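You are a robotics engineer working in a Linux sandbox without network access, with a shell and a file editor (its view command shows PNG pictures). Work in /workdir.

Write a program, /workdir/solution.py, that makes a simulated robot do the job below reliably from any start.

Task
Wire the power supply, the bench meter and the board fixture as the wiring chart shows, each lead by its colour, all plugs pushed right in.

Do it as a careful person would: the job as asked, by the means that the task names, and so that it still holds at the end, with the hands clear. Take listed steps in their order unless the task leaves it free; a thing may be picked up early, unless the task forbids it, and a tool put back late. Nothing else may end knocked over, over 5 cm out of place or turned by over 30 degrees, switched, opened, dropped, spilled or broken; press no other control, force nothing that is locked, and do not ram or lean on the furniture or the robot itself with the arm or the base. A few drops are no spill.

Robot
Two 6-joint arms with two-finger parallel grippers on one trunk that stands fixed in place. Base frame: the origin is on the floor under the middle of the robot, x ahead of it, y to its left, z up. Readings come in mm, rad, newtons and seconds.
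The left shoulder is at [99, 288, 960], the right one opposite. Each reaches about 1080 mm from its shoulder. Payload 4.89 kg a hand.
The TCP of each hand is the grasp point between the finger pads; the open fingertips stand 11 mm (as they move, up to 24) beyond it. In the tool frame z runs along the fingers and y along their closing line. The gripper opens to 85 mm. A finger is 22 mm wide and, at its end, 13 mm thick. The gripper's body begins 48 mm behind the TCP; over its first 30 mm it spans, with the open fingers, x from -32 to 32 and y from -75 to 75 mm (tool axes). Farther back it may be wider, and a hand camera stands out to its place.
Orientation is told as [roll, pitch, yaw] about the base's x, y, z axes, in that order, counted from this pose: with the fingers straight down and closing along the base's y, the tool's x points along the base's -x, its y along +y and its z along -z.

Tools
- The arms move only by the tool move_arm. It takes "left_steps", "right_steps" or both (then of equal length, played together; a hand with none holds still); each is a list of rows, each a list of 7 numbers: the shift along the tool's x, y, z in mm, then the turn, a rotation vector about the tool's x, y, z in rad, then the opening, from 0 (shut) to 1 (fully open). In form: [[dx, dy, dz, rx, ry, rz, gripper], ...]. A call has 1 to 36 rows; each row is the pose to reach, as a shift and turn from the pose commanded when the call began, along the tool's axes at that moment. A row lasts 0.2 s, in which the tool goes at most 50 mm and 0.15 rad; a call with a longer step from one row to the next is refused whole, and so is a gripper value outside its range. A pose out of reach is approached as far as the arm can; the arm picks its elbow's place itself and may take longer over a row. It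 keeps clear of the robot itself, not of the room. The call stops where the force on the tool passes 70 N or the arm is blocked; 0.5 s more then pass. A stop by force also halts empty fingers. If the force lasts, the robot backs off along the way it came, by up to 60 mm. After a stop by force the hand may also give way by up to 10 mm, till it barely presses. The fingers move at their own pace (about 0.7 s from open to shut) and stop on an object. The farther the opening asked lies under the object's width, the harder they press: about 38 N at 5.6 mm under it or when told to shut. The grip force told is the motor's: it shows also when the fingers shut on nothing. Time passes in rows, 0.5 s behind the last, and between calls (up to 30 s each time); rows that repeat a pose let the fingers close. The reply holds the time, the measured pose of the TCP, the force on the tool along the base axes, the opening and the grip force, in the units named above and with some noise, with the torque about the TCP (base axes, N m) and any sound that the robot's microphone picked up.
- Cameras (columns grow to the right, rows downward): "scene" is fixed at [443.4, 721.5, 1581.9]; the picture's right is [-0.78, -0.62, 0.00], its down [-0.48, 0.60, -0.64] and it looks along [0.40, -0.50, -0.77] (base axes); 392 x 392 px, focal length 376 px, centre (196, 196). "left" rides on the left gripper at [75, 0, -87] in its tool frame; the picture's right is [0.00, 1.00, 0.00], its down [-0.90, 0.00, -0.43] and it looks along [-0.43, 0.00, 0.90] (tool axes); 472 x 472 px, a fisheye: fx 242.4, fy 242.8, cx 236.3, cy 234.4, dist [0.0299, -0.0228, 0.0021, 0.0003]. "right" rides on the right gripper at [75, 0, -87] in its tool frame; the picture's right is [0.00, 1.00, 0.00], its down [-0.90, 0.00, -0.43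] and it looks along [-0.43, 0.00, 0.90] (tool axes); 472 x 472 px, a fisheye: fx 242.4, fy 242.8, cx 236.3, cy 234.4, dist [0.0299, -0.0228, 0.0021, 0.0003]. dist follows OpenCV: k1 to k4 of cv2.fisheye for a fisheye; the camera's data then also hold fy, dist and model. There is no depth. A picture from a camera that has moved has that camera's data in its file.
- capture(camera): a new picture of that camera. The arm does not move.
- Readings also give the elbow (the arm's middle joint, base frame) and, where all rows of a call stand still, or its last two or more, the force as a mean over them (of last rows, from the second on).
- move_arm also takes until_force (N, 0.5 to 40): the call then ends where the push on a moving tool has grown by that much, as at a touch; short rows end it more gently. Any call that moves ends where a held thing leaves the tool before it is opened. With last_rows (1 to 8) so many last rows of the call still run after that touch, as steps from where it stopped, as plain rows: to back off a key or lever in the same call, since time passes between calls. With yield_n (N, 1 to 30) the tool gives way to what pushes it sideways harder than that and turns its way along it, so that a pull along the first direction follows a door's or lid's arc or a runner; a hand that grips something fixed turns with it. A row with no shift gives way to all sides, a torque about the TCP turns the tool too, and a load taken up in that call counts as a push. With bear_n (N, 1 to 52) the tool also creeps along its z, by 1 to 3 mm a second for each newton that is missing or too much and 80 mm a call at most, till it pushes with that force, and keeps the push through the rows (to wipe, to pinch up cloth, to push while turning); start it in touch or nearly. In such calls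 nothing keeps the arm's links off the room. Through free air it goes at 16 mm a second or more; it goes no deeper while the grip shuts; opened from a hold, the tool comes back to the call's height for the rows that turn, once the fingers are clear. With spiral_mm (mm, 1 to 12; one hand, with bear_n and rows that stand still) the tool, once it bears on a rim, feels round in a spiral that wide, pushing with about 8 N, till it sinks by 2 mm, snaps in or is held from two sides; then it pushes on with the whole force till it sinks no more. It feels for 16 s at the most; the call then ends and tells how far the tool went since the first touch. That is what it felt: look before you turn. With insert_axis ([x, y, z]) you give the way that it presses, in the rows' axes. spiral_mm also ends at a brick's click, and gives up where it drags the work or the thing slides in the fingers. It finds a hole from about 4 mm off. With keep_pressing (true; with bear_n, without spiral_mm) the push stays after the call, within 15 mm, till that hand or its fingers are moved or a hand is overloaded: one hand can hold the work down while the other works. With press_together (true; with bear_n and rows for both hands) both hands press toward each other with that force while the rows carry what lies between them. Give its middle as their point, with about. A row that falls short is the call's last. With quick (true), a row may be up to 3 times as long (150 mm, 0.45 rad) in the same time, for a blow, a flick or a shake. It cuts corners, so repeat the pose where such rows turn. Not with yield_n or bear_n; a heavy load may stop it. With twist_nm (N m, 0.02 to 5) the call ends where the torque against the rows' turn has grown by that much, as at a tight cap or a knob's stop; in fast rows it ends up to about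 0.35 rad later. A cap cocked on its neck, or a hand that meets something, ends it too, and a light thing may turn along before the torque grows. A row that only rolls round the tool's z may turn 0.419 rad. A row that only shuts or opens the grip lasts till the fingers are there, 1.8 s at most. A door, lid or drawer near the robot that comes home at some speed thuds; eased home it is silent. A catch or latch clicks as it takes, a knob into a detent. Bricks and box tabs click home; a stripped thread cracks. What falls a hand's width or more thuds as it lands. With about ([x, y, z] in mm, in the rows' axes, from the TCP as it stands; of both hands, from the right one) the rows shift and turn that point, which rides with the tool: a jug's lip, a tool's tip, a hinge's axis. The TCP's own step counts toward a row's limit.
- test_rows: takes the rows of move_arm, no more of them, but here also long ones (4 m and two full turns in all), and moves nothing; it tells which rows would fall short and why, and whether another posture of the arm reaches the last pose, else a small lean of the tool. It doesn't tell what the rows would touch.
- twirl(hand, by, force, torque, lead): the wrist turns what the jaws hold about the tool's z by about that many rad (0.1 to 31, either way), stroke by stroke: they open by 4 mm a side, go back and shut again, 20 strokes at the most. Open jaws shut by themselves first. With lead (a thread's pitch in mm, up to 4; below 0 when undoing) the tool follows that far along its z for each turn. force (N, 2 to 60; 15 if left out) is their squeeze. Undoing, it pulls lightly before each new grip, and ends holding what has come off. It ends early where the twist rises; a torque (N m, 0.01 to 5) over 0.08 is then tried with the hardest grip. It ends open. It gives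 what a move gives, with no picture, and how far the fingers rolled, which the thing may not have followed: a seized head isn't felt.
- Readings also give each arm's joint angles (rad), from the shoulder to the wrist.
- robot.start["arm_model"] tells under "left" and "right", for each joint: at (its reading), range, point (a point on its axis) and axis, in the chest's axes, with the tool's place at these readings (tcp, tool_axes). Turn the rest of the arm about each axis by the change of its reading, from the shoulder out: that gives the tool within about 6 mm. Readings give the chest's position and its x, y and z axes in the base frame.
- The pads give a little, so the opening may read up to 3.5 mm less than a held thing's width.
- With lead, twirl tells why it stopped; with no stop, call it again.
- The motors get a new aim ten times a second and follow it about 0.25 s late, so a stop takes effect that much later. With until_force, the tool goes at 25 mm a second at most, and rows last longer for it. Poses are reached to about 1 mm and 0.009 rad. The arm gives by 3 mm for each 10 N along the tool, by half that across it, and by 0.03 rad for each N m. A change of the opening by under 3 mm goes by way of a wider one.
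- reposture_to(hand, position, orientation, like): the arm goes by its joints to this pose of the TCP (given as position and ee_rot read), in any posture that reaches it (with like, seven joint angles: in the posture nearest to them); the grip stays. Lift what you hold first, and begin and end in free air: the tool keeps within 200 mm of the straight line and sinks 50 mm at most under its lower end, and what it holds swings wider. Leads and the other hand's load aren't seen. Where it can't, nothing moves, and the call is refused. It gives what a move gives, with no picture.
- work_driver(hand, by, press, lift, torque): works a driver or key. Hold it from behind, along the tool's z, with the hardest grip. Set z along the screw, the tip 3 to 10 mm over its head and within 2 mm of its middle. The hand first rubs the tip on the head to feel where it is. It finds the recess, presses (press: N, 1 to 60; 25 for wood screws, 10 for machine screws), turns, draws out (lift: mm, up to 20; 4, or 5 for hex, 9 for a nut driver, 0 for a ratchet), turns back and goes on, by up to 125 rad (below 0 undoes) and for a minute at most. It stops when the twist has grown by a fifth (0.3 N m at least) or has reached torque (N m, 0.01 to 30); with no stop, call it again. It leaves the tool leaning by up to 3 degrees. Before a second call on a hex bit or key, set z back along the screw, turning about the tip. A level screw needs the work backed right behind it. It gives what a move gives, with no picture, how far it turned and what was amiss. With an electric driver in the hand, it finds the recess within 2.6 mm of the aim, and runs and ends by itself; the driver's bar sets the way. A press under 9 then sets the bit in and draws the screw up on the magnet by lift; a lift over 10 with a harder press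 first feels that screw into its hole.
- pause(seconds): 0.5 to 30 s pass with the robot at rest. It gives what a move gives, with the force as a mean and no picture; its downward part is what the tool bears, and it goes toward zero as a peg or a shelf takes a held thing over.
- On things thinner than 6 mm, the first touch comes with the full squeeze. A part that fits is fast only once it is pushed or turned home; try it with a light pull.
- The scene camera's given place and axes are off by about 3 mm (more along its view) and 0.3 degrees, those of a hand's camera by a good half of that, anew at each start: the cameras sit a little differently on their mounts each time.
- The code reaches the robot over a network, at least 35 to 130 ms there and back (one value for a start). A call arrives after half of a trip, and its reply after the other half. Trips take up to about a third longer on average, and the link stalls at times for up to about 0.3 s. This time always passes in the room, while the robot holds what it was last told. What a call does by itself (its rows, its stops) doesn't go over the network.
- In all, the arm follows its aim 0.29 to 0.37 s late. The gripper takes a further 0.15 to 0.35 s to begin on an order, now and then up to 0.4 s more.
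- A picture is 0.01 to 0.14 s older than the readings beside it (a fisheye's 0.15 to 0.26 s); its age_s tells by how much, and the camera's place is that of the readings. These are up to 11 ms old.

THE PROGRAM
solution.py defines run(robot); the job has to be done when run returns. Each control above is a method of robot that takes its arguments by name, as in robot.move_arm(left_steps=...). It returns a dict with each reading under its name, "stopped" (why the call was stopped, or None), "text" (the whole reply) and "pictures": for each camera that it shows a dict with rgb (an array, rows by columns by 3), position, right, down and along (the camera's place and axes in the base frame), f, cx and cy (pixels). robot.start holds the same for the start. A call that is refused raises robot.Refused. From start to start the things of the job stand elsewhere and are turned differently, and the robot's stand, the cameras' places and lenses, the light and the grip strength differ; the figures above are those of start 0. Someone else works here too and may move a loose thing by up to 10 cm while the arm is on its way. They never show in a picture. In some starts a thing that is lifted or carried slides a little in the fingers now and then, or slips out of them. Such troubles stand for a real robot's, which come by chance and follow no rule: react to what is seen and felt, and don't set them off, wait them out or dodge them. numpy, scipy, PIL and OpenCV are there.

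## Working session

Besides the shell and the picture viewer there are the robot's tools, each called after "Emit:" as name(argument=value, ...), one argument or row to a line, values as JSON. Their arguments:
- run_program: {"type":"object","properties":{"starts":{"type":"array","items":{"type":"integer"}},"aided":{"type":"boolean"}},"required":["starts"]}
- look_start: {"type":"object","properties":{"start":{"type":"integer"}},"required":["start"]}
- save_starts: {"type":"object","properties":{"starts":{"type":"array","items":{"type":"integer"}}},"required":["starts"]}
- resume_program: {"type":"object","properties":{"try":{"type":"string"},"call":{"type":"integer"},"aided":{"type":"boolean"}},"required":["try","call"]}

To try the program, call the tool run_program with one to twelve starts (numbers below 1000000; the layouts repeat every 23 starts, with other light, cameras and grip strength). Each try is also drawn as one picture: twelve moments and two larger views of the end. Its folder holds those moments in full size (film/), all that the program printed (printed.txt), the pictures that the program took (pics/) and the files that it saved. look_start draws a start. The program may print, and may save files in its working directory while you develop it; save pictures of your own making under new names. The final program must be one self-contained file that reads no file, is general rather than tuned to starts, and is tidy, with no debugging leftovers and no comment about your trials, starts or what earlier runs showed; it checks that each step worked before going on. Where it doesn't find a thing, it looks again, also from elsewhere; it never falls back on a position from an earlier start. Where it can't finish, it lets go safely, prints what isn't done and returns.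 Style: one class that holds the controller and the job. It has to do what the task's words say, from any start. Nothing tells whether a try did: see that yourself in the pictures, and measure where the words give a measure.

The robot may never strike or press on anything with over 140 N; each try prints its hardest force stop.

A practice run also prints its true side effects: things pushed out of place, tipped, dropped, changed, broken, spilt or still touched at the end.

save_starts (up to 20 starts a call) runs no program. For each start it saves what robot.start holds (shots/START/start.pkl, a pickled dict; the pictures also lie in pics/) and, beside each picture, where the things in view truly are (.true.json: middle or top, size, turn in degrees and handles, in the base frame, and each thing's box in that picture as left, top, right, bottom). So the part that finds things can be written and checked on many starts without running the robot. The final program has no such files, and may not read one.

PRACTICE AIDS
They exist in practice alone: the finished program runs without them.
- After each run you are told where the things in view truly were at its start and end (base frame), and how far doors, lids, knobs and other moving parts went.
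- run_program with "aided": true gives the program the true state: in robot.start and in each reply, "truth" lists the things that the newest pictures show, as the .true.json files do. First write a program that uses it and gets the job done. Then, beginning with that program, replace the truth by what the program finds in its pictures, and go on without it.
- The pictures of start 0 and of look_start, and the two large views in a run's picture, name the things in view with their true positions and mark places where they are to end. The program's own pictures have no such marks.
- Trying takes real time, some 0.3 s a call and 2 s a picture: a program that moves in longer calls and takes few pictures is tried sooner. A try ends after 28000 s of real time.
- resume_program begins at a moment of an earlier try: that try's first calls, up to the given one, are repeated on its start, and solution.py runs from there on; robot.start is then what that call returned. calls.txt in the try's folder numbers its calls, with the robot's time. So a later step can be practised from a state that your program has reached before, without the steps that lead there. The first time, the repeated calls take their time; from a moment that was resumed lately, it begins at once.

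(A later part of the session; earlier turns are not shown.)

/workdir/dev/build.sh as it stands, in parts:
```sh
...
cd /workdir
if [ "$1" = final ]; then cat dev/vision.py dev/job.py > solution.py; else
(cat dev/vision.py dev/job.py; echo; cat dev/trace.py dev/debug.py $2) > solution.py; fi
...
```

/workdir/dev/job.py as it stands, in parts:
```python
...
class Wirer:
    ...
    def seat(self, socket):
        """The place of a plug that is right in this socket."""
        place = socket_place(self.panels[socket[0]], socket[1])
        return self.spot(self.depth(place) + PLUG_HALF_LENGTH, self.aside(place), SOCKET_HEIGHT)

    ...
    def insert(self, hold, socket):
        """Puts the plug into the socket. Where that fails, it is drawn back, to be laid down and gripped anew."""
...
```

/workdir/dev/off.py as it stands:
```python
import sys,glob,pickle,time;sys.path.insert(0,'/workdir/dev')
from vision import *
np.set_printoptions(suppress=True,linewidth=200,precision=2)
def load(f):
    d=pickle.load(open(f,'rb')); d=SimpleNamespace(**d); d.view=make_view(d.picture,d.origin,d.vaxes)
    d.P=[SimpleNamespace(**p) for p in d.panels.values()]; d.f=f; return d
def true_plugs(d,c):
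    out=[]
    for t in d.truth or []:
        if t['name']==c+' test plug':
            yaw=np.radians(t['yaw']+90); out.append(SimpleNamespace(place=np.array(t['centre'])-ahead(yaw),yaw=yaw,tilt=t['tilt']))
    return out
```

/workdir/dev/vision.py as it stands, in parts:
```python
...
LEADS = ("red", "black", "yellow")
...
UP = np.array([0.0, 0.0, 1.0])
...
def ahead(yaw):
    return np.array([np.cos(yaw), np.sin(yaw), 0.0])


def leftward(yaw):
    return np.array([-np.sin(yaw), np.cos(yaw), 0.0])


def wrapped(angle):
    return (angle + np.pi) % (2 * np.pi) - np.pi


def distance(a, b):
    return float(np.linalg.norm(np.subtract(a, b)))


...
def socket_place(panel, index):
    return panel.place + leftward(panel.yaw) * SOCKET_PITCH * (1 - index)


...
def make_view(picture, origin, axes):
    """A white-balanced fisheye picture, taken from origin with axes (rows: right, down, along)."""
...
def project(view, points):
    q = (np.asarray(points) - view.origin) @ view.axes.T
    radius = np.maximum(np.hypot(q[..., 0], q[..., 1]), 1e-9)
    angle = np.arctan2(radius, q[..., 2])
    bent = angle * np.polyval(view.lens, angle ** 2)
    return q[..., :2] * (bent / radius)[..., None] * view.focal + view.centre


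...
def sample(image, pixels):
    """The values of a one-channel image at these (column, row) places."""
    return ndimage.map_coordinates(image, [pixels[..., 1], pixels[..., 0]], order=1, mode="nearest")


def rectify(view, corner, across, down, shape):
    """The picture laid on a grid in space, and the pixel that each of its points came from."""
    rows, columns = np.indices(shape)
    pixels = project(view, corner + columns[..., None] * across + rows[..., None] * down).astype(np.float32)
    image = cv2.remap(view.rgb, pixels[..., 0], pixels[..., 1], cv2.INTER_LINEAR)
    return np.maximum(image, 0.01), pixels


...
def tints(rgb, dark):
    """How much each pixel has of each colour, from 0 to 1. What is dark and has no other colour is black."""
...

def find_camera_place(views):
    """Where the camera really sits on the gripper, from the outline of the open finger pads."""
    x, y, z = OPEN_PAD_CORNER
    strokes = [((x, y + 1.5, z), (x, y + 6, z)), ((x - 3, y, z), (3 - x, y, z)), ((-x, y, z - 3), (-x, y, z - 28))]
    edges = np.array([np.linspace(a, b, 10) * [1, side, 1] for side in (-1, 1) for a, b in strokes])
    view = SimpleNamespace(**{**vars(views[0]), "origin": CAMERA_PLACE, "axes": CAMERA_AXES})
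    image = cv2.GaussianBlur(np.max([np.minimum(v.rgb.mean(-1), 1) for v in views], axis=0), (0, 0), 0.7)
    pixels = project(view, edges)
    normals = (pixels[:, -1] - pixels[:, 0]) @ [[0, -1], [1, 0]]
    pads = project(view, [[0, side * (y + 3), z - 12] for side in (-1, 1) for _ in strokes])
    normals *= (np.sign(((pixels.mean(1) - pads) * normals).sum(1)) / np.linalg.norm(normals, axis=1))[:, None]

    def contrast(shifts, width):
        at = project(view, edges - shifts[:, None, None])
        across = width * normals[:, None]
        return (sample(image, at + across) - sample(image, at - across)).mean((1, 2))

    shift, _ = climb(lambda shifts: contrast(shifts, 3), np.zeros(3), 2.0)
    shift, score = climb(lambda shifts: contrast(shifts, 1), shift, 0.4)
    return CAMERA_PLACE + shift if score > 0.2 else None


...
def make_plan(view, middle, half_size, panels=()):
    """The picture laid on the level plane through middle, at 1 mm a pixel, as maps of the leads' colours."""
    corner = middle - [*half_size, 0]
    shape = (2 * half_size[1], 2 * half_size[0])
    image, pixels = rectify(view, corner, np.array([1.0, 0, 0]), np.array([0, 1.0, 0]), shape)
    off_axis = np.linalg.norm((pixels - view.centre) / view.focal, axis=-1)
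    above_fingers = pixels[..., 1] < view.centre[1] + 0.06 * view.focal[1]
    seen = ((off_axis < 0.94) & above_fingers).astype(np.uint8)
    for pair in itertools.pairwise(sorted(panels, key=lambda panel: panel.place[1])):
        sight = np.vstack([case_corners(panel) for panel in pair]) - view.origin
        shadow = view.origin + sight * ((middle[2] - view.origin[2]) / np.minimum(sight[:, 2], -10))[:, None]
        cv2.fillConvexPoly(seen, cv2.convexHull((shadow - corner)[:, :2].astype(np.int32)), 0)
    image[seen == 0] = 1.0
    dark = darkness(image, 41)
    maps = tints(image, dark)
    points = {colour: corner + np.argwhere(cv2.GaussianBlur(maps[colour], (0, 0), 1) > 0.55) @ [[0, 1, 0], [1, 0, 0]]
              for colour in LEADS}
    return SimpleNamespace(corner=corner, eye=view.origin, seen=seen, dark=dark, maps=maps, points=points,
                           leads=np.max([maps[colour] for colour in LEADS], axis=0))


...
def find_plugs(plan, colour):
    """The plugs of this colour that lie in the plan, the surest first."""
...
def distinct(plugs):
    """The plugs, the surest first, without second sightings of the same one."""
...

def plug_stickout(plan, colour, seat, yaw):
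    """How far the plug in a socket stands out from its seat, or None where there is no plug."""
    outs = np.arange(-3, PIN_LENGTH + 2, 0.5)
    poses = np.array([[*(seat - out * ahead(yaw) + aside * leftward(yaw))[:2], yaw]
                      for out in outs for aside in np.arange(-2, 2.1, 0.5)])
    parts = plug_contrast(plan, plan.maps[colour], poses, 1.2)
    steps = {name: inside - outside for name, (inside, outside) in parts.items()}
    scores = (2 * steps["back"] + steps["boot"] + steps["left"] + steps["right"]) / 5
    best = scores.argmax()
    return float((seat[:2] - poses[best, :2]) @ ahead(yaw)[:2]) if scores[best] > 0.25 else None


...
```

View /tmp/m.png

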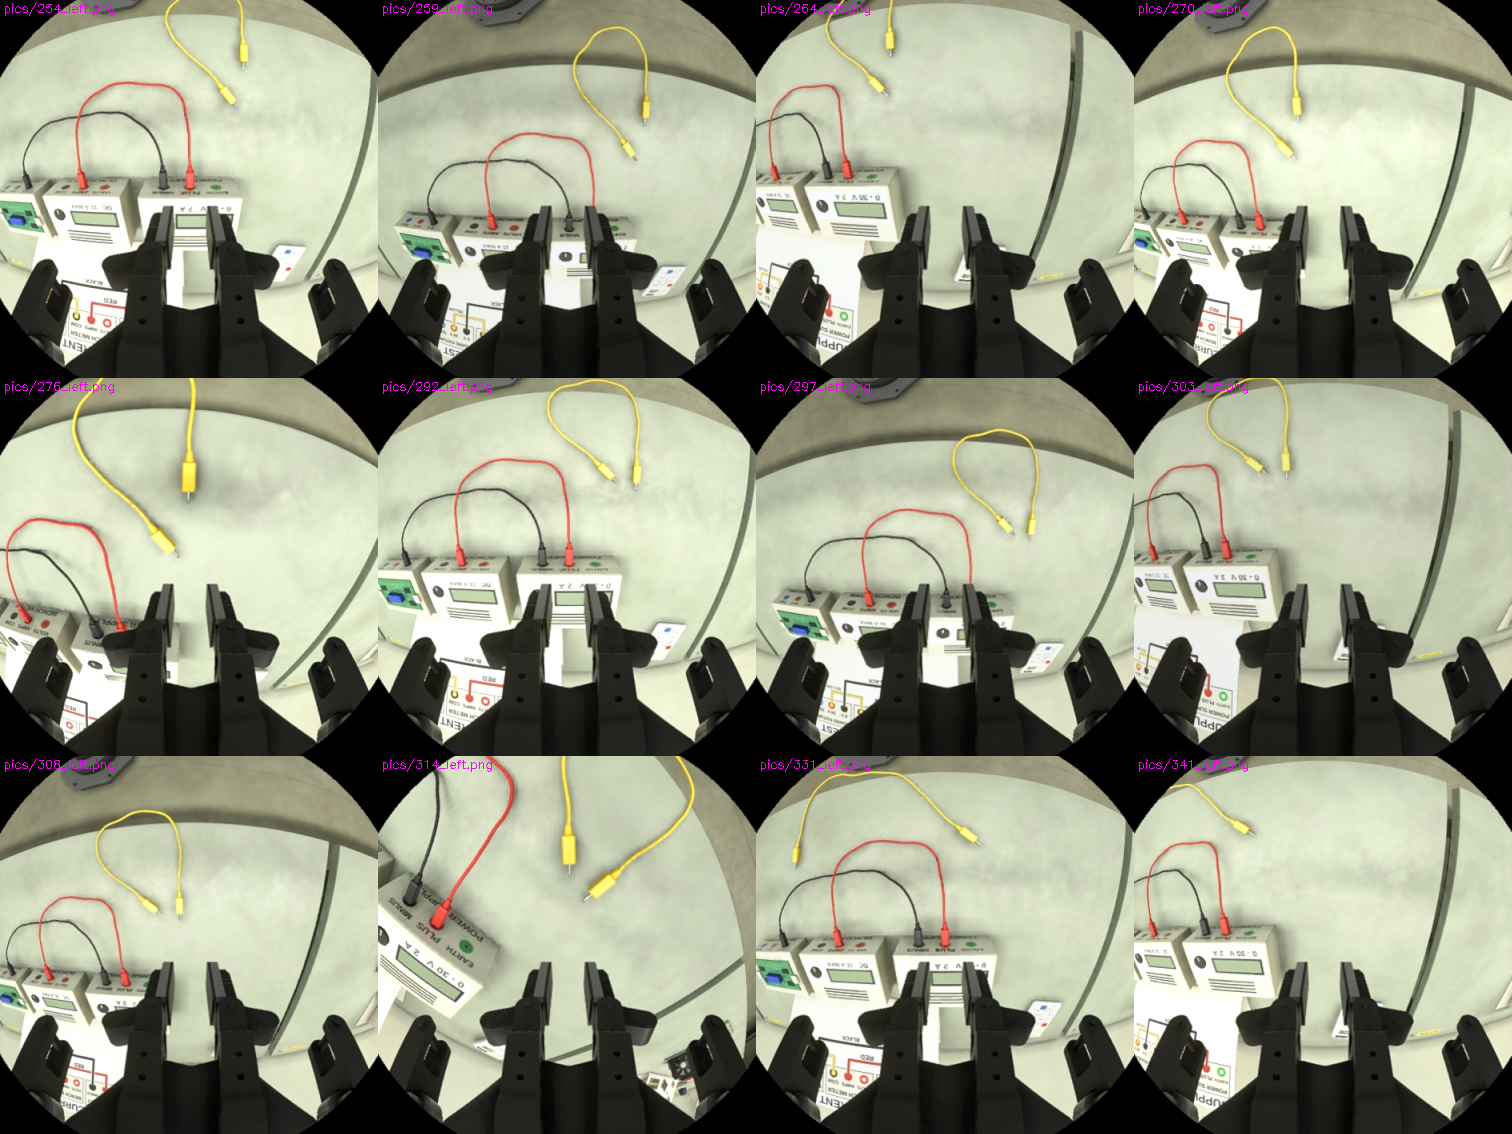

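```bash
cd /workdir; cat dev/data.py; echo ------; cat dev/t5.py; echo ------; cat dev/t8.py; nproc; ls runs | wc -l; ls runs/*/v*.pkl | wc -l
```

```text
import sys;sys.path.insert(0,'/workdir/dev')
from off import *
import t3
def survey_views():
    L=pickle.load(open('/workdir/dev/layouts.pkl','rb'))
    for d in sorted(glob.glob('/workdir/runs/00[56]_start*'),key=lambda s:int(s.split('start')[1])):
        s=int(d.split('start')[1])
        M={h:find_camera_place([t3.loadv(d+f'/{h[0]}{i}.pkl',h) for i in (0,1)]) for h in HANDS}
        P=[SimpleNamespace(place=np.array([885,p[1],780.]),yaw=0.) for p in L[s%23]['panels'].values()]
        for n,h in [('l0','left'),('l2','left'),('l3','left'),('l4','left'),('r0','right'),('r1','right')]:
            v=t3.loadv(d+f'/{n}.pkl',h,M[h])
            yield SimpleNamespace(view=v,truth=v.truth,P=P,f=f'{s}{n}',who='scan' if n[1]=='0' else 'close',filled={})
def run_views(pat,whos=('scan','look_at_plug')):
    for f in sorted(glob.glob(pat+'/v*.pkl')):
        d=load(f)
        if d.who in whos and d.truth is not None: yield d
------
import sys;sys.path.insert(0,'/workdir/dev')
from data import *
E=[];F=[];M=[]
src=itertools.chain(survey_views() if 's' in sys.argv[1] else [],*[run_views(p) for p in sys.argv[2:]])
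for d in src:
    o=d.view.origin
    plan=make_plan(d.view,np.array([760,o[1],746.5]),(220,360) if d.who!='look_at_plug' else (160,130),d.P)
    for c in LEADS:
        allT=true_plugs(d,c)
        if sum(t.place[2]>770 for t in allT)==2 or (getattr(d,'wiring',None) and all(s in d.filled for s in d.wiring[c])): continue
        found=find_plugs(plan,c)
        for t in allT:
            q=t.place
            if q[2]>770:
                q=o+(q-o)*(746.5-o[2])/(q[2]-o[2]); found=[f for f in found if distance(f.place,q)>25]; continue
            m=[f for f in found if distance(f.place[:2],q[:2])<14]; found=[f for f in found if all(f is not x for x in m)]
            at=(q-plan.corner)[:2].astype(int); H,W=plan.seen.shape
            if not(30<at[1]<H-30 and 30<at[0]<W-30 and plan.seen[at[1]-28:at[1]+28,at[0]-28:at[0]+28].all()): continue
            if m:
                e=m[0].place-q; a=wrapped(m[0].yaw-t.yaw)*57.3
                E.append([d.who=='scan',LEADS.index(c),e@ahead(t.yaw),e@leftward(t.yaw),a,m[0].score])
                if abs(a)>8 or m[0].score<0.55: M.append(f'{d.f[-24:]} {c} {q.round()} weak {m[0].score:.2f} yawerr {a:.0f} dy {q[1]-o[1]:.0f}')
            else: M.append(f'{d.f[-24:]} {c} {q.round()} MISS dy {q[1]-o[1]:.0f}')
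        F+=[(f.score,d.f[-24:],c,f.place[:2].round(),round(f.yaw*57.3)) for f in found]
E=np.array(E)
for sc in(1,0):
    for c in range(3):
        m=(E[:,0]==sc)&(E[:,1]==c)&(abs(E[:,4])<8); print(sc,LEADS[c],m.sum(),'mean',E[m,2:5].mean(0),'sd',E[m,2:5].std(0),'score',np.percentile(E[m,5],[0,5,50]))
print('\n'.join(M[:30]),len(M)); print(len(F),'false'); [print(f'{f[0]:.2f}',*f[1:]) for f in sorted(F,key=lambda f:-f[0])[:14]]
------
import sys;sys.path.insert(0,'/workdir/dev')
from data import *
def views():
    for d in survey_views():
        if d.who=='scan': d.k=int(d.f[:-2])%23; yield d
    for r in sorted(glob.glob('/workdir/runs/01[012]_*')):
        for d in itertools.islice(run_views(r,('scan',)),2): d.k=int(r.split('start')[1])%23; yield d
R=[]
for d in views():
    o=d.view.origin
    plan=make_plan(d.view,np.array([760,o[1],746.5]),(220,330),d.P)
    c=find_crossings(plan)
    if c: R.append((d.k,d.f[-20:],f'eye{o[1]:.0f}',c))
for r in sorted(R): print(*r)
2
126
3996
```

```bash
cd /workdir; cat dev/off.py; cat > dev/t20.py <<'E'
import sys;sys.path.insert(0,'/workdir/dev')
import json,glob,numpy as np,cv2
import vision as V
from vision import *
def view_of(f):
    j=json.load(open(f[:-4]+'.json')); j['rgb']=cv2.imread(f)[:,:,::-1]
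    return make_view(j,np.array(j['position']),np.array([j['right'],j['down'],j['along']]))
P=[SimpleNamespace(place=np.array([885,y,780.]),yaw=0.) for y in (-10,190,390)]
if __name__=='__main__':
  for n in (254,259,264,270,276,292,297,303,308,314,331,341):
    v=view_of(f'/workdir/runs/023_start2320/pics/{n}_left.png')
    plan=make_plan(v,np.array([760,v.origin[1],746.5]),(220,330),P)
    out=[]
    for p in find_plugs(plan,'yellow'):
        pts=p.place+np.array([[a,b,6] for a in (-6,0,6) for b in (-2,0,2)])@np.array([ahead(p.yaw),leftward(p.yaw),UP])
        px=project(v,pts); rgb=np.array([sample(v.rgb[...,k],px).mean() for k in range(3)])
        out.append(f'{p.place[:2].round()} {p.yaw*57.3:.0f} s{p.score:.2f} ex{(rgb[:2].min()-rgb[2])/(rgb[:2].min()+rgb[2]):.2f}')
    print(n,out)
E
python3 dev/t20.py
```

```text
import sys,glob,pickle,time;sys.path.insert(0,'/workdir/dev')
from vision import *
np.set_printoptions(suppress=True,linewidth=200,precision=2)
def load(f):
    d=pickle.load(open(f,'rb')); d=SimpleNamespace(**d); d.view=make_view(d.picture,d.origin,d.vaxes)
    d.P=[SimpleNamespace(**p) for p in d.panels.values()]; d.f=f; return d
def true_plugs(d,c):
    out=[]
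    for t in d.truth or []:
        if t['name']==c+' test plug':
            yaw=np.radians(t['yaw']+90); out.append(SimpleNamespace(place=np.array(t['centre'])-ahead(yaw),yaw=yaw,tilt=t['tilt']))
    return out
254 ['[659. 475.] 3 s0.80 ex0.28', '[732. 451.] 40 s0.55 ex0.19']
259 ['[660. 475.] 4 s0.69 ex0.25']
264 ['[660. 475.] 0 s0.81 ex0.27', '[734. 451.] 38 s0.60 ex0.19']
270 ['[660. 475.] 2 s0.62 ex0.24']
276 ['[661. 475.] 2 s1.00 ex0.42', '[734. 450.] 38 s0.54 ex0.17']
292 ['[734. 503.] 1 s0.56 ex0.18', '[732. 450.] 48 s0.41 ex0.15']
297 ['[733. 504.] 2 s0.41 ex0.16']
303 ['[735. 502.] -1 s0.60 ex0.20', '[734. 449.] 46 s0.56 ex0.19']
308 ['[735. 449.] 46 s0.39 ex0.14']
314 ['[734. 451.] 48 s1.00 ex0.35', '[735. 503.] 2 s0.79 ex0.24']
331 ['[705. 102.] -21 s0.53 ex0.25', '[708. 432.] 53 s0.52 ex0.20']
341 ['[705. 428.] 51 s0.60 ex0.21']
```

```bash
cd /workdir; cat > dev/t21.py <<'E'
import sys;sys.path.insert(0,'/workdir/dev')
import vision as V
from off import *
from multiprocessing import Pool
cv2.setNumThreads(1)
def wash(rgb,k):
    if k==0: return rgb
    x=rgb.astype(np.float32)/255
    g=x.max(-1,keepdims=True)
    x=g+(x-g)*(1-k)          # paler colours
    return (np.clip(x,0,1)*255).astype(np.uint8)
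def one(a):
    f,k=a
    d=load(f)
    if d.who not in('scan','look_at_plug') or d.truth is None: return [],[],[]
    d.picture['rgb']=wash(d.picture['rgb'],k); d.view=make_view(d.picture,d.origin,d.vaxes)
    o=d.view.origin;E=[];F=[];M=[]
    plan=make_plan(d.view,np.array([760,o[1],746.5]),(220,330) if d.who!='look_at_plug' else (160,160),d.P)
    for c in LEADS:
        allT=true_plugs(d,c)
        if sum(t.place[2]>770 for t in allT)==2 or all(s in d.filled for s in d.wiring[c]): continue
        found=find_plugs(plan,c)
        for t in allT:
            q=t.place
            if q[2]>770:
                q=o+(q-o)*(746.5-o[2])/(q[2]-o[2]); found=[f for f in found if distance(f.place,q)>25]; continue
            m=[f for f in found if distance(f.place[:2],q[:2])<14]; found=[f for f in found if all(f is not x for x in m)]
            at=(q-plan.corner)[:2].astype(int); H,W=plan.seen.shape
            if not(30<at[1]<H-30 and 30<at[0]<W-30 and plan.seen[at[1]-28:at[1]+28,at[0]-28:at[0]+28].all()): continue
            if m:
                e=m[0].place-q; a=wrapped(m[0].yaw-t.yaw)*57.3
                E.append([d.who=='scan',LEADS.index(c),e@ahead(t.yaw),e@leftward(t.yaw),a,m[0].score])
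            else: E.append([d.who=='scan',LEADS.index(c),0,0,999,0])
            if not m or abs(a)>10 or m[0].score<0.55: M.append(f'{d.f[-24:]} {c} {q.round()} {E[-1][-1]:.2f} yawerr {E[-1][-2]:.0f} dy {q[1]-o[1]:.0f}')
        F+=[(f.score,d.f[-24:],c,f.place[:2].round(),round(f.yaw*57.3)) for f in found]
    return E,F,M
if __name__=='__main__':
    k=float(sys.argv[1]); step=int(sys.argv[2])
    fs=[f for f in sorted(glob.glob('/workdir/runs/01[0-7]_*/v*.pkl'))][::step]
    with Pool(2) as p: R=p.map(one,[(f,k) for f in fs],8)
    E=np.array(sum((r[0] for r in R),[]));F=sum((r[1] for r in R),[]);M=sum((r[2] for r in R),[])
    for sc in(1,0):
        for c in range(3):
            a=(E[:,0]==sc)&(E[:,1]==c); m=a&(abs(E[:,4])<10)
            print(sc,LEADS[c],a.sum(),'bad',a.sum()-m.sum(),'<.5',(E[a,5]<.5).sum(),'<.6',(E[a,5]<.6).sum(),'mean',E[m,2:5].mean(0),'sd',E[m,2:5].std(0),'score',np.percentile(E[a,5],[1,5,50]))
    print(len(M),'weak;',{c:(sum(f[0]>.5 and f[2]==c for f in F),sum(f[2]==c for f in F)) for c in LEADS},'false (>.5, all)')
    if len(sys.argv)>3:
        print('\n'.join(M[:25])); [print(f'{f[0]:.2f}',*f[1:]) for f in sorted(F,key=lambda f:-f[0])[:12]]
E
time python3 dev/t21.py 0 5 v; time python3 dev/t21.py 0.4 5
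```

```text
1 red 186 bad 1 <.5 0 <.6 0 mean [-0.67 -0.63 -0.38] sd [0.8  0.99 0.94] score [0.76 0.9  0.98]
1 black 135 bad 0 <.5 0 <.6 1 mean [-0.84 -0.31  0.12] sd [0.75 1.12 1.27] score [0.76 0.82 0.93]
1 yellow 222 bad 0 <.5 0 <.6 0 mean [-0.94  0.12  0.36] sd [0.86 0.66 1.14] score [0.78 0.82 0.94]
0 red 54 bad 0 <.5 1 <.6 1 mean [-0.44  0.02 -0.6 ] sd [0.77 0.69 2.16] score [0.74 0.99 1.  ]
0 black 29 bad 0 <.5 0 <.6 1 mean [-0.54  0.21 -0.16] sd [0.76 0.8  0.68] score [0.58 0.71 0.84]
0 yellow 34 bad 0 <.5 0 <.6 0 mean [-0.5   0.03  0.05] sd [0.56 0.49 0.69] score [0.98 0.98 1.  ]
4 weak; {'red': (1, 21), 'black': (2, 168), 'yellow': (0, 7)} false (>.5, all)
uns/012_start16/v048.pkl red [656. 234. 749.] 0.76 yawerr -17 dy -153
uns/012_start16/v053.pkl red [677. 185. 750.] 0.50 yawerr -5 dy 27
uns/014_start15/v023.pkl black [805.  55. 746.] 0.53 yawerr 0 dy 25
uns/014_start15/v028.pkl black [804.  56. 746.] 0.54 yawerr -1 dy 67
0.63 uns/012_start14/v023.pkl black [717.  32.] 148
0.52 uns/012_start16/v108.pkl red [787. 252.] -52
0.50 uns/014_start15/v028.pkl black [737.  38.] 7
0.49 uns/012_start14/v033.pkl black [784.  37.] -28
0.48 uns/012_start16/v103.pkl red [660.  51.] 22
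0.48 uns/015_start51/v083.pkl yellow [589. 378.] -10
0.48 uns/012_start20/v068.pkl red [707. -12.] -78
0.47 uns/012_start16/v108.pkl red [697. 171.] 20
0.46 uns/012_start20/v023.pkl red [705.  -5.] -65
0.46 uns/012_start20/v158.pkl black [584.  75.] 100
0.46 uns/014_start15/v033.pkl black [730.  28.] 131
0.45 uns/012_start20/v158.pkl red [704.  -5.] -65
1 red 186 bad 185 <.5 186 <.6 186 mean [ 0.11 -1.72 -3.1 ] sd [0. 0. 0.] score [0. 0. 0.]
1 black 135 bad 0 <.5 1 <.6 1 mean [-0.88 -0.3   0.23] sd [0.76 1.11 1.19] score [0.6  0.63 0.93]
1 yellow 222 bad 222 <.5 222 <.6 222 mean [nan nan nan] sd [nan nan nan] score [0. 0. 0.]
0 red 54 bad 46 <.5 49 <.6 53 mean [-0.49  0.35 -3.63] sd [0.97 0.97 4.11] score [0. 0. 0.]
0 black 29 bad 0 <.5 1 <.6 1 mean [-0.56  0.21 -0.11] sd [0.77 0.79 0.63] score [0.53 0.65 0.85]
0 yellow 34 bad 34 <.5 34 <.6 34 mean [nan nan nan] sd [nan nan nan] score [0. 0. 0.]
494 weak; {'red': (0, 0), 'black': (0, 136), 'yellow': (0, 0)} false (>.5, all)
real	0m46.389s
user	1m23.726s
sys	0m6.691s
/workdir/dev/t21.py:45: RuntimeWarning: Mean of empty slice.
  print(sc,LEADS[c],a.sum(),'bad',a.sum()-m.sum(),'<.5',(E[a,5]<.5).sum(),'<.6',(E[a,5]<.6).sum(),'mean',E[m,2:5].mean(0),'sd',E[m,2:5].std(0),'score',np.percentile(E[a,5],[1,5,50]))
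numpy/_core/_methods.py:136: RuntimeWarning: invalid value encountered in divide
  ret = um.true_divide(
numpy/_core/_methods.py:222: RuntimeWarning: Degrees of freedom <= 0 for slice
  ret = _var(a, axis=axis, dtype=dtype, out=out, ddof=ddof,
numpy/_core/_methods.py:180: RuntimeWarning: invalid value encountered in divide
  arrmean = um.true_divide(arrmean, div, out=arrmean,
numpy/_core/_methods.py:211: RuntimeWarning: invalid value encountered in divide
  ret = um.true_divide(

real	0m39.547s
user	1m12.718s
sys	0m4.700s
```

```bash
cd /workdir; cp dev/vision.py dev/vision_v2.py; python3 - <<'E'
s=open('dev/vision.py').read()
old='''    maps = tints(image, dark)
    points = {colour: corner'''
new='''    maps = tints(image, dark)
    maps.update({colour: without_glare(maps[colour]) for colour in LEADS if colour != "black"})
    points = {colour: corner'''
assert old in s
s=s.replace(old,new)
old='''def find_camera_place(views):'''
new='''def without_glare(strength):
    """A colour's map in which narrow things that glare has made pale have their full strength again."""
    smooth = cv2.GaussianBlur(strength, (0, 0), 1.0)
    ground = ndimage.grey_opening(smooth, 31)
    peak = ndimage.maximum_filter(smooth - ground, 15)
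    return np.clip((strength - ground) / np.maximum(peak, 0.35), 0, 1)


def find_camera_place(views):'''
s=s.replace(old,new)
open('dev/vision.py','w').write(s)
E
python3 dev/t20.py; python3 dev/t21.py 0 5 v; python3 dev/t21.py 0.4 5 2>/dev/null
```

```text
254 ['[659. 475.] 3 s0.83 ex0.28', '[732. 451.] 40 s0.76 ex0.19']
259 ['[660. 475.] 4 s0.77 ex0.25', '[734. 451.] 39 s0.66 ex0.15']
264 ['[660. 475.] 0 s0.84 ex0.27', '[734. 451.] 38 s0.72 ex0.19']
270 ['[661. 475.] 1 s0.85 ex0.23', '[735. 451.] 39 s0.41 ex0.11']
276 ['[661. 475.] 2 s1.00 ex0.42', '[734. 450.] 38 s0.66 ex0.17']
292 ['[733. 451.] 48 s0.78 ex0.16', '[734. 503.] 1 s0.74 ex0.18']
297 ['[733. 451.] 47 s0.74 ex0.16', '[733. 503.] 1 s0.67 ex0.16']
303 ['[735. 502.] -1 s0.85 ex0.20', '[734. 449.] 46 s0.73 ex0.19']
308 ['[735. 502.] 0 s0.84 ex0.15', '[735. 449.] 46 s0.52 ex0.14']
314 ['[734. 451.] 48 s1.00 ex0.35', '[734. 503.] 2 s0.88 ex0.24']
331 ['[708. 432.] 53 s0.78 ex0.20', '[705. 102.] -21 s0.61 ex0.24']
341 ['[705. 428.] 51 s0.76 ex0.21']
1 red 186 bad 1 <.5 0 <.6 0 mean [-0.67 -0.63 -0.38] sd [0.8  0.99 0.94] score [0.76 0.9  0.98]
1 black 135 bad 0 <.5 0 <.6 1 mean [-0.84 -0.31  0.12] sd [0.75 1.12 1.27] score [0.76 0.82 0.93]
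1 yellow 222 bad 0 <.5 0 <.6 0 mean [-0.94  0.12  0.36] sd [0.86 0.66 1.14] score [0.79 0.82 0.94]
0 red 54 bad 0 <.5 1 <.6 1 mean [-0.44  0.02 -0.6 ] sd [0.77 0.69 2.16] score [0.74 0.99 1.  ]
0 black 29 bad 0 <.5 0 <.6 1 mean [-0.54  0.21 -0.16] sd [0.76 0.8  0.68] score [0.58 0.71 0.84]
0 yellow 34 bad 0 <.5 0 <.6 0 mean [-0.5   0.03  0.04] sd [0.56 0.49 0.69] score [0.98 0.98 1.  ]
4 weak; {'red': (1, 21), 'black': (2, 164), 'yellow': (2, 17)} false (>.5, all)
uns/012_start16/v048.pkl red [656. 234. 749.] 0.76 yawerr -17 dy -153
uns/012_start16/v053.pkl red [677. 185. 750.] 0.50 yawerr -5 dy 27
uns/014_start15/v023.pkl black [805.  55. 746.] 0.53 yawerr 0 dy 25
uns/014_start15/v028.pkl black [804.  56. 746.] 0.54 yawerr -1 dy 67
0.63 uns/012_start14/v023.pkl black [717.  32.] 148
0.57 runs/011_start5/v061.pkl yellow [ 863. -110.] -1
0.52 uns/012_start16/v108.pkl red [787. 252.] -52
0.52 uns/012_start20/v078.pkl yellow [654. 379.] -93
0.50 uns/014_start15/v028.pkl black [737.  38.] 7
0.49 uns/012_start20/v123.pkl yellow [659. 381.] -94
0.49 uns/012_start14/v033.pkl black [784.  37.] -28
0.48 uns/012_start16/v103.pkl red [660.  51.] 21
0.48 uns/012_start16/v108.pkl red [697. 171.] 20
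0.48 uns/012_start20/v068.pkl red [707. -12.] -78
0.48 uns/015_start51/v083.pkl yellow [589. 378.] -10
0.47 uns/012_start20/v023.pkl red [705.  -5.] -65
1 red 186 bad 50 <.5 77 <.6 84 mean [-0.96 -0.74 -0.21] sd [0.81 1.05 1.95] score [0.  0.  0.7]
1 black 135 bad 0 <.5 1 <.6 1 mean [-0.88 -0.29  0.25] sd [0.76 1.1  1.17] score [0.68 0.81 0.93]
1 yellow 222 bad 1 <.5 14 <.6 49 mean [-1.2   0.26  0.54] sd [0.91 0.76 1.47] score [0.44 0.48 0.69]
0 red 54 bad 0 <.5 2 <.6 3 mean [-0.59 -0.01 -0.71] sd [0.69 0.8  2.4 ] score [0.43 0.58 0.88]
0 black 29 bad 0 <.5 1 <.6 1 mean [-0.56  0.21 -0.1 ] sd [0.77 0.79 0.63] score [0.55 0.7  0.85]
0 yellow 34 bad 0 <.5 0 <.6 0 mean [-0.68  0.12  0.13] sd [0.59 0.49 0.65] score [0.72 0.74 0.89]
118 weak; {'red': (0, 0), 'black': (1, 145), 'yellow': (0, 2)} false (>.5, all)
```

```bash
cd /workdir; cat > dev/t22.py <<'E'
import sys;sys.path.insert(0,'/workdir/dev')
import json,glob,os,importlib,numpy as np,cv2
from multiprocessing import Pool
from types import SimpleNamespace
cv2.setNumThreads(1)
MODS=[importlib.import_module(m) for m in sys.argv[1].split(',')]
def view_of(V,f):
    j=json.load(open(f[:-4]+'.json')); j['rgb']=cv2.imread(f)[:,:,::-1]
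    return V.make_view(j,np.array(j['position']),np.array([j['right'],j['down'],j['along']]))
def one(d):
    pics=sorted(f for f in glob.glob(d+'/pics/*.png') if not os.path.basename(f).startswith('000') and 'scene' not in f)
    sc=[f for f in pics if (lambda j:abs(j['position'][2]-1073)<8 and abs(j['position'][0]-725)<12 and abs(j['along'][0]-.476)<.02)(json.load(open(f[:-4]+'.json')))][:2]
    if len(sc)<2: return None
    out=[]
    for V in MODS:
        views=[view_of(V,f) for f in sc]; my=np.mean([v.origin[1] for v in views])
        P=[SimpleNamespace(place=np.array([885,my+y,780.]),yaw=0.) for y in (-200,0,200)]
        plans=[V.make_plan(v,np.array([v.origin[0]+40,v.origin[1]+40*np.sign(v.origin[1]-my),746.5]),(230,320),P) for v in views]
        r=[]
        for c in V.LEADS:
            s=[p.score for p in V.distinct([p for pl in plans for p in V.find_plugs(pl,c)])]+[0,0,0]
            r+=[s[1],s[2]]
        out.append((r,sorted(set().union(*map(V.find_crossings,plans)))))
    return d,out
if __name__=='__main__':
    ds={}
    for d in sorted(glob.glob('/workdir/runs/0[12]*')): ds.setdefault(int(d.split('start')[1]),d)
    with Pool(2) as p: R=[r for r in p.map(one,list(ds.values())) if r]
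    np.set_printoptions(precision=2,suppress=True,linewidth=200)
    for k,V in enumerate(MODS):
        A=np.array([r[1][k][0] for r in R]); print(V.__name__,len(A))
        for c in range(3): print(' ',V.LEADS[c],'lowest true',np.sort(A[:,2*c])[:6],[R[i][0].split('start')[1] for i in A[:,2*c].argsort()[:3]],'highest false',np.sort(A[:,2*c+1])[::-1][:5])
    for d,o in R:
        if o[0][1]!=o[-1][1]: print('crossings differ',d,int(d.split('start')[1])%23,o[0][1],o[-1][1])
E
time python3 dev/t22.py vision_v2,vision
```

```text
vision_v2 86
  red lowest true [0.79 0.81 0.82 0.84 0.84 0.85] ['2305', '230', '231'] highest false [0.36 0.   0.   0.   0.  ]
  black lowest true [0.83 0.86 0.87 0.87 0.87 0.88] ['261', '2302', '48'] highest false [0.56 0.46 0.45 0.4  0.4 ]
  yellow lowest true [0.58 0.63 0.65 0.67 0.71 0.73] ['232', '2308', '1'] highest false [0. 0. 0. 0. 0.]
vision 86
  red lowest true [0.79 0.81 0.82 0.84 0.84 0.85] ['2305', '230', '231'] highest false [0.39 0.   0.   0.   0.  ]
  black lowest true [0.83 0.86 0.87 0.87 0.87 0.88] ['261', '2302', '48'] highest false [0.56 0.46 0.45 0.41 0.4 ]
  yellow lowest true [0.63 0.66 0.68 0.74 0.75 0.75] ['232', '1', '2308'] highest false [0.52 0.38 0.36 0.   0.  ]
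real	1m4.397s
user	1m59.609s
sys	0m5.168s
```

```bash
cd /workdir; cat > dev/t23.py <<'E'
import sys;sys.path.insert(0,'/workdir/dev')
sys.argv=[sys.argv[0],'vision_v2,vision']+sys.argv[1:]
from t22 import *
rows=[]
for d in sys.argv[2:]:
    pics=sorted(f for f in glob.glob(d+'/pics/*left.png') if not os.path.basename(f).startswith('000'))
    f=[f for f in pics if (lambda j:abs(j['position'][2]-1073)<8 and abs(j['position'][0]-725)<12 and abs(j['along'][0]-.476)<.02)(json.load(open(f[:-4]+'.json')))][0]
    row=[]
    for V in MODS:
        v=view_of(V,f); my=v.origin[1]-200
        P=[SimpleNamespace(place=np.array([885,my+y,780.]),yaw=0.) for y in (-200,0,200)]
        pl=V.make_plan(v,np.array([v.origin[0]+40,v.origin[1]+40,746.5]),(230,320),P)
        if not row:
            im,_=V.rectify(v,pl.corner,np.array([1.,0,0]),np.array([0,1.,0]),pl.seen.shape); row.append((np.clip(im[:,:,::-1]*0.7,0,1)*255).astype(np.uint8))
        m=cv2.cvtColor((pl.maps['yellow']*255).astype(np.uint8),cv2.COLOR_GRAY2BGR); m[...,2]=np.maximum(m[...,2],(pl.maps['red']*255).astype(np.uint8))
        for p in V.find_plugs(pl,'yellow'):
            q=(p.place-pl.corner)[:2].astype(int); cv2.putText(m,f'{p.score:.2f}',(int(q[0])+15,int(q[1])-10),0,.5,(0,255,0),1)
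        row.append(m)
    rows.append(np.hstack([r[120:600] for r in row]))
cv2.imwrite('/tmp/m.png',np.vstack(rows))
E
python3 dev/t23.py runs/018_start232 runs/022_start2308 $(ls -d runs/01*_start1 | head -1)
```

```text
(no output)
```

View /tmp/m.png

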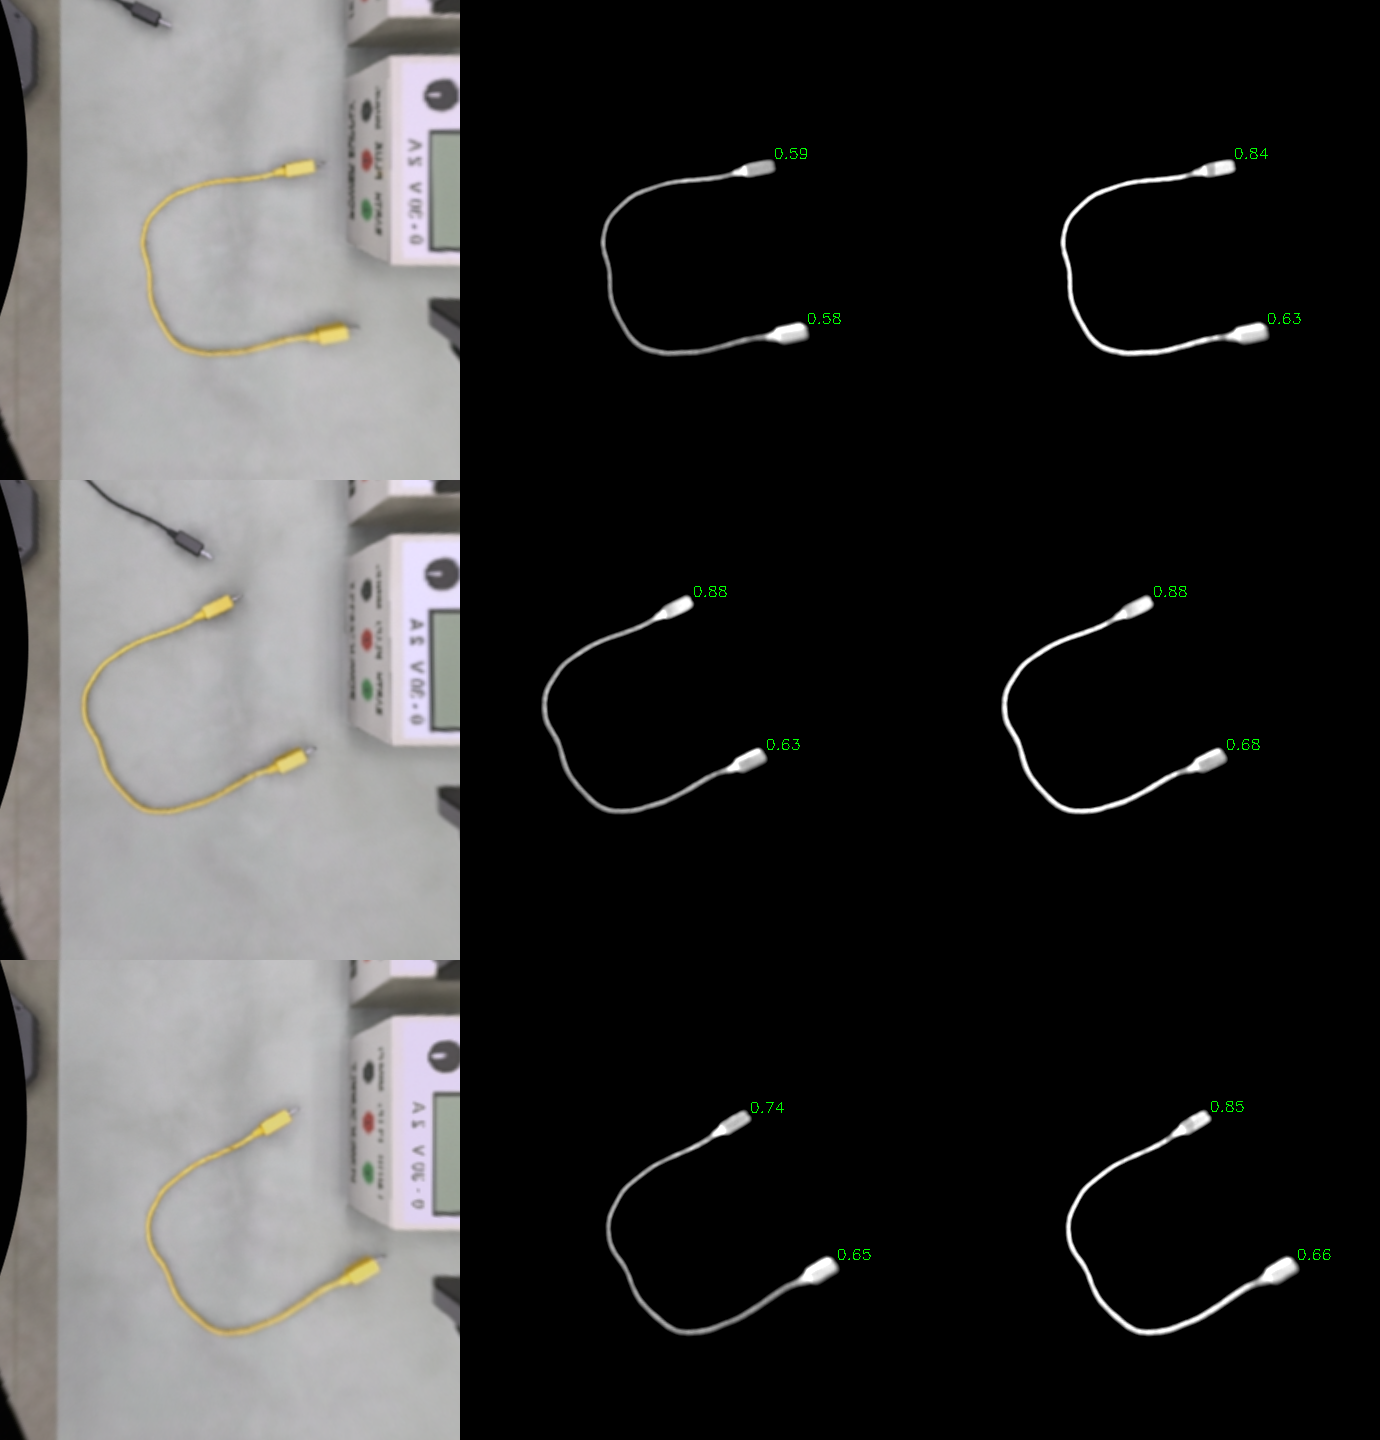

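```bash
cd /workdir; sed 's|np.maximum(peak, 0.35), 0, 1)|np.maximum(0.75 * peak, 0.3), 0, 1)|' dev/vision.py > dev/vision_b.py; sed 's|np.maximum(peak, 0.35), 0, 1)|np.maximum(0.6 * peak, 0.25), 0, 1)|' dev/vision.py > dev/vision_c.py; python3 dev/t22.py vision_v2,vision_c,vision_b
cat > dev/t24.py <<'E'
import sys;sys.path.insert(0,'/workdir/dev')
import importlib
from off import *
from multiprocessing import Pool
cv2.setNumThreads(1)
MODS=[importlib.import_module(m) for m in sys.argv[1].split(',')]
def one(f):
    d=load(f)
    if d.who!='stickout': return []
    R=[]
    for c in LEADS:
        for s in d.wiring[c]:
            p=socket_place(SimpleNamespace(**d.panels[s[0]]),s[1]); seat=p-14*ahead(d.yaw); seat[2]=d.middle[2]
            if abs(seat[1]-d.place[1])>15: continue
            if d.truth:
                T=[t for t in d.truth if t['name']==c+' test plug' and abs(t['centre'][1]-seat[1])<6 and t['centre'][2]>772]
                true=872-T[0]['centre'][0] if T else np.nan
            elif '019_' in f and s in d.filled: true=0
            else: continue
            o=[V.plug_stickout(V.make_plan(d.view,seat,(80,60)),c,seat,d.yaw) for V in MODS]
            R.append([LEADS.index(c),true]+[np.nan if x is None else x for x in o])
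    return R
if __name__=='__main__':
    with Pool(2) as p: A=np.array(sum(p.map(one,sorted(glob.glob('/workdir/runs/01[0-79]_*/v*.pkl')),16),[]))
    for c in range(3):
        m=(A[:,0]==c)&np.isfinite(A[:,1])
        for k,V in enumerate(MODS):
            e=A[m,2+k]-A[m,1]; print(LEADS[c],V.__name__,m.sum(),'none',np.isnan(e).sum(),'mean %.2f sd %.2f min %.1f max %.1f'%(np.nanmean(e),np.nanstd(e),np.nanmin(e),np.nanmax(e)))
    print('absent',A[np.isnan(A[:,1])]); print('out',A[A[:,1]>1.5])
E
python3 dev/t24.py vision_v2,vision,vision_b,vision_c
```

```text
vision_v2 86
  red lowest true [0.79 0.81 0.82 0.84 0.84 0.85] ['2305', '230', '231'] highest false [0.36 0.   0.   0.   0.  ]
  black lowest true [0.83 0.86 0.87 0.87 0.87 0.88] ['261', '2302', '48'] highest false [0.56 0.46 0.45 0.4  0.4 ]
  yellow lowest true [0.58 0.63 0.65 0.67 0.71 0.73] ['232', '2308', '1'] highest false [0. 0. 0. 0. 0.]
vision_c 86
  red lowest true [0.97 0.98 0.98 0.98 0.98 0.98] ['252', '241', '2313'] highest false [0.44 0.38 0.36 0.   0.  ]
  black lowest true [0.83 0.86 0.87 0.87 0.87 0.88] ['261', '2302', '48'] highest false [0.56 0.5  0.47 0.46 0.45]
  yellow lowest true [0.72 0.72 0.75 0.76 0.76 0.78] ['244', '2318', '248'] highest false [0.52 0.42 0.41 0.4  0.39]
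vision_b 86
  red lowest true [0.94 0.95 0.95 0.95 0.95 0.95] ['2313', '230', '248'] highest false [0.43 0.38 0.37 0.36 0.  ]
  black lowest true [0.83 0.86 0.87 0.87 0.87 0.88] ['261', '2302', '48'] highest false [0.56 0.49 0.45 0.45 0.45]
  yellow lowest true [0.77 0.81 0.84 0.85 0.86 0.91] ['2318', '232', '1'] highest false [0.54 0.38 0.38 0.38 0.36]
red vision_v2 176 none 0 mean 0.12 sd 0.72 min -2.5 max 2.0
red vision 176 none 0 mean 0.12 sd 0.72 min -2.5 max 2.0
red vision_b 176 none 0 mean 0.28 sd 0.72 min -2.0 max 2.5
red vision_c 176 none 0 mean 0.43 sd 0.72 min -1.5 max 2.5
black vision_v2 176 none 0 mean 0.13 sd 0.72 min -1.5 max 2.0
black vision 176 none 0 mean 0.13 sd 0.72 min -1.5 max 2.0
black vision_b 176 none 0 mean 0.13 sd 0.72 min -1.5 max 2.0
black vision_c 176 none 0 mean 0.13 sd 0.72 min -1.5 max 2.0
yellow vision_v2 178 none 0 mean 0.49 sd 0.73 min -1.0 max 2.5
yellow vision 178 none 0 mean 0.49 sd 0.73 min -1.0 max 2.5
yellow vision_b 178 none 0 mean 0.75 sd 0.74 min -1.0 max 3.0
yellow vision_c 178 none 0 mean 0.96 sd 0.74 min -0.5 max 3.0
absent [[ 1. nan nan nan nan nan]
 [ 1. nan 15. 15. 15. 15.]
 [ 1. nan nan nan nan nan]
 [ 1. nan nan nan nan nan]
 [ 0. nan nan nan nan nan]
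 [ 0. nan nan nan nan nan]
 [ 0. nan nan nan nan nan]
 [ 0. nan nan nan nan nan]
 [ 0. nan nan nan nan nan]
 [ 0. nan nan nan nan nan]
 [ 2. nan nan nan nan nan]
 [ 2. nan nan nan nan nan]]
out [[2.  5.  4.  4.  4.5 4.5]
 [2.  3.  3.5 3.5 3.5 3.5]
 [0.  7.  7.  7.  7.5 7.5]
 [1.  3.  2.5 2.5 2.5 2.5]
 [2.  6.  6.5 6.5 6.5 7. ]
 [1.  7.  6.  6.  6.  6. ]
 [0.  6.  8.  8.  8.  8. ]
 [0.  5.  5.5 5.5 6.  6. ]
 [2.  5.  7.5 7.5 7.5 8. ]
 [1.  6.  6.  6.  6.  6. ]
 [1.  6.  6.  6.  6.  6. ]
 [2.  6.  7.  7.  7.  7.5]
 [1.  5.  5.  5.  5.  5. ]
 [2.  7.  7.5 7.5 8.  8.5]
 [0.  6.  7.  7.  7.  7.5]
 [0.  5.  6.  6.  6.  6. ]]
```

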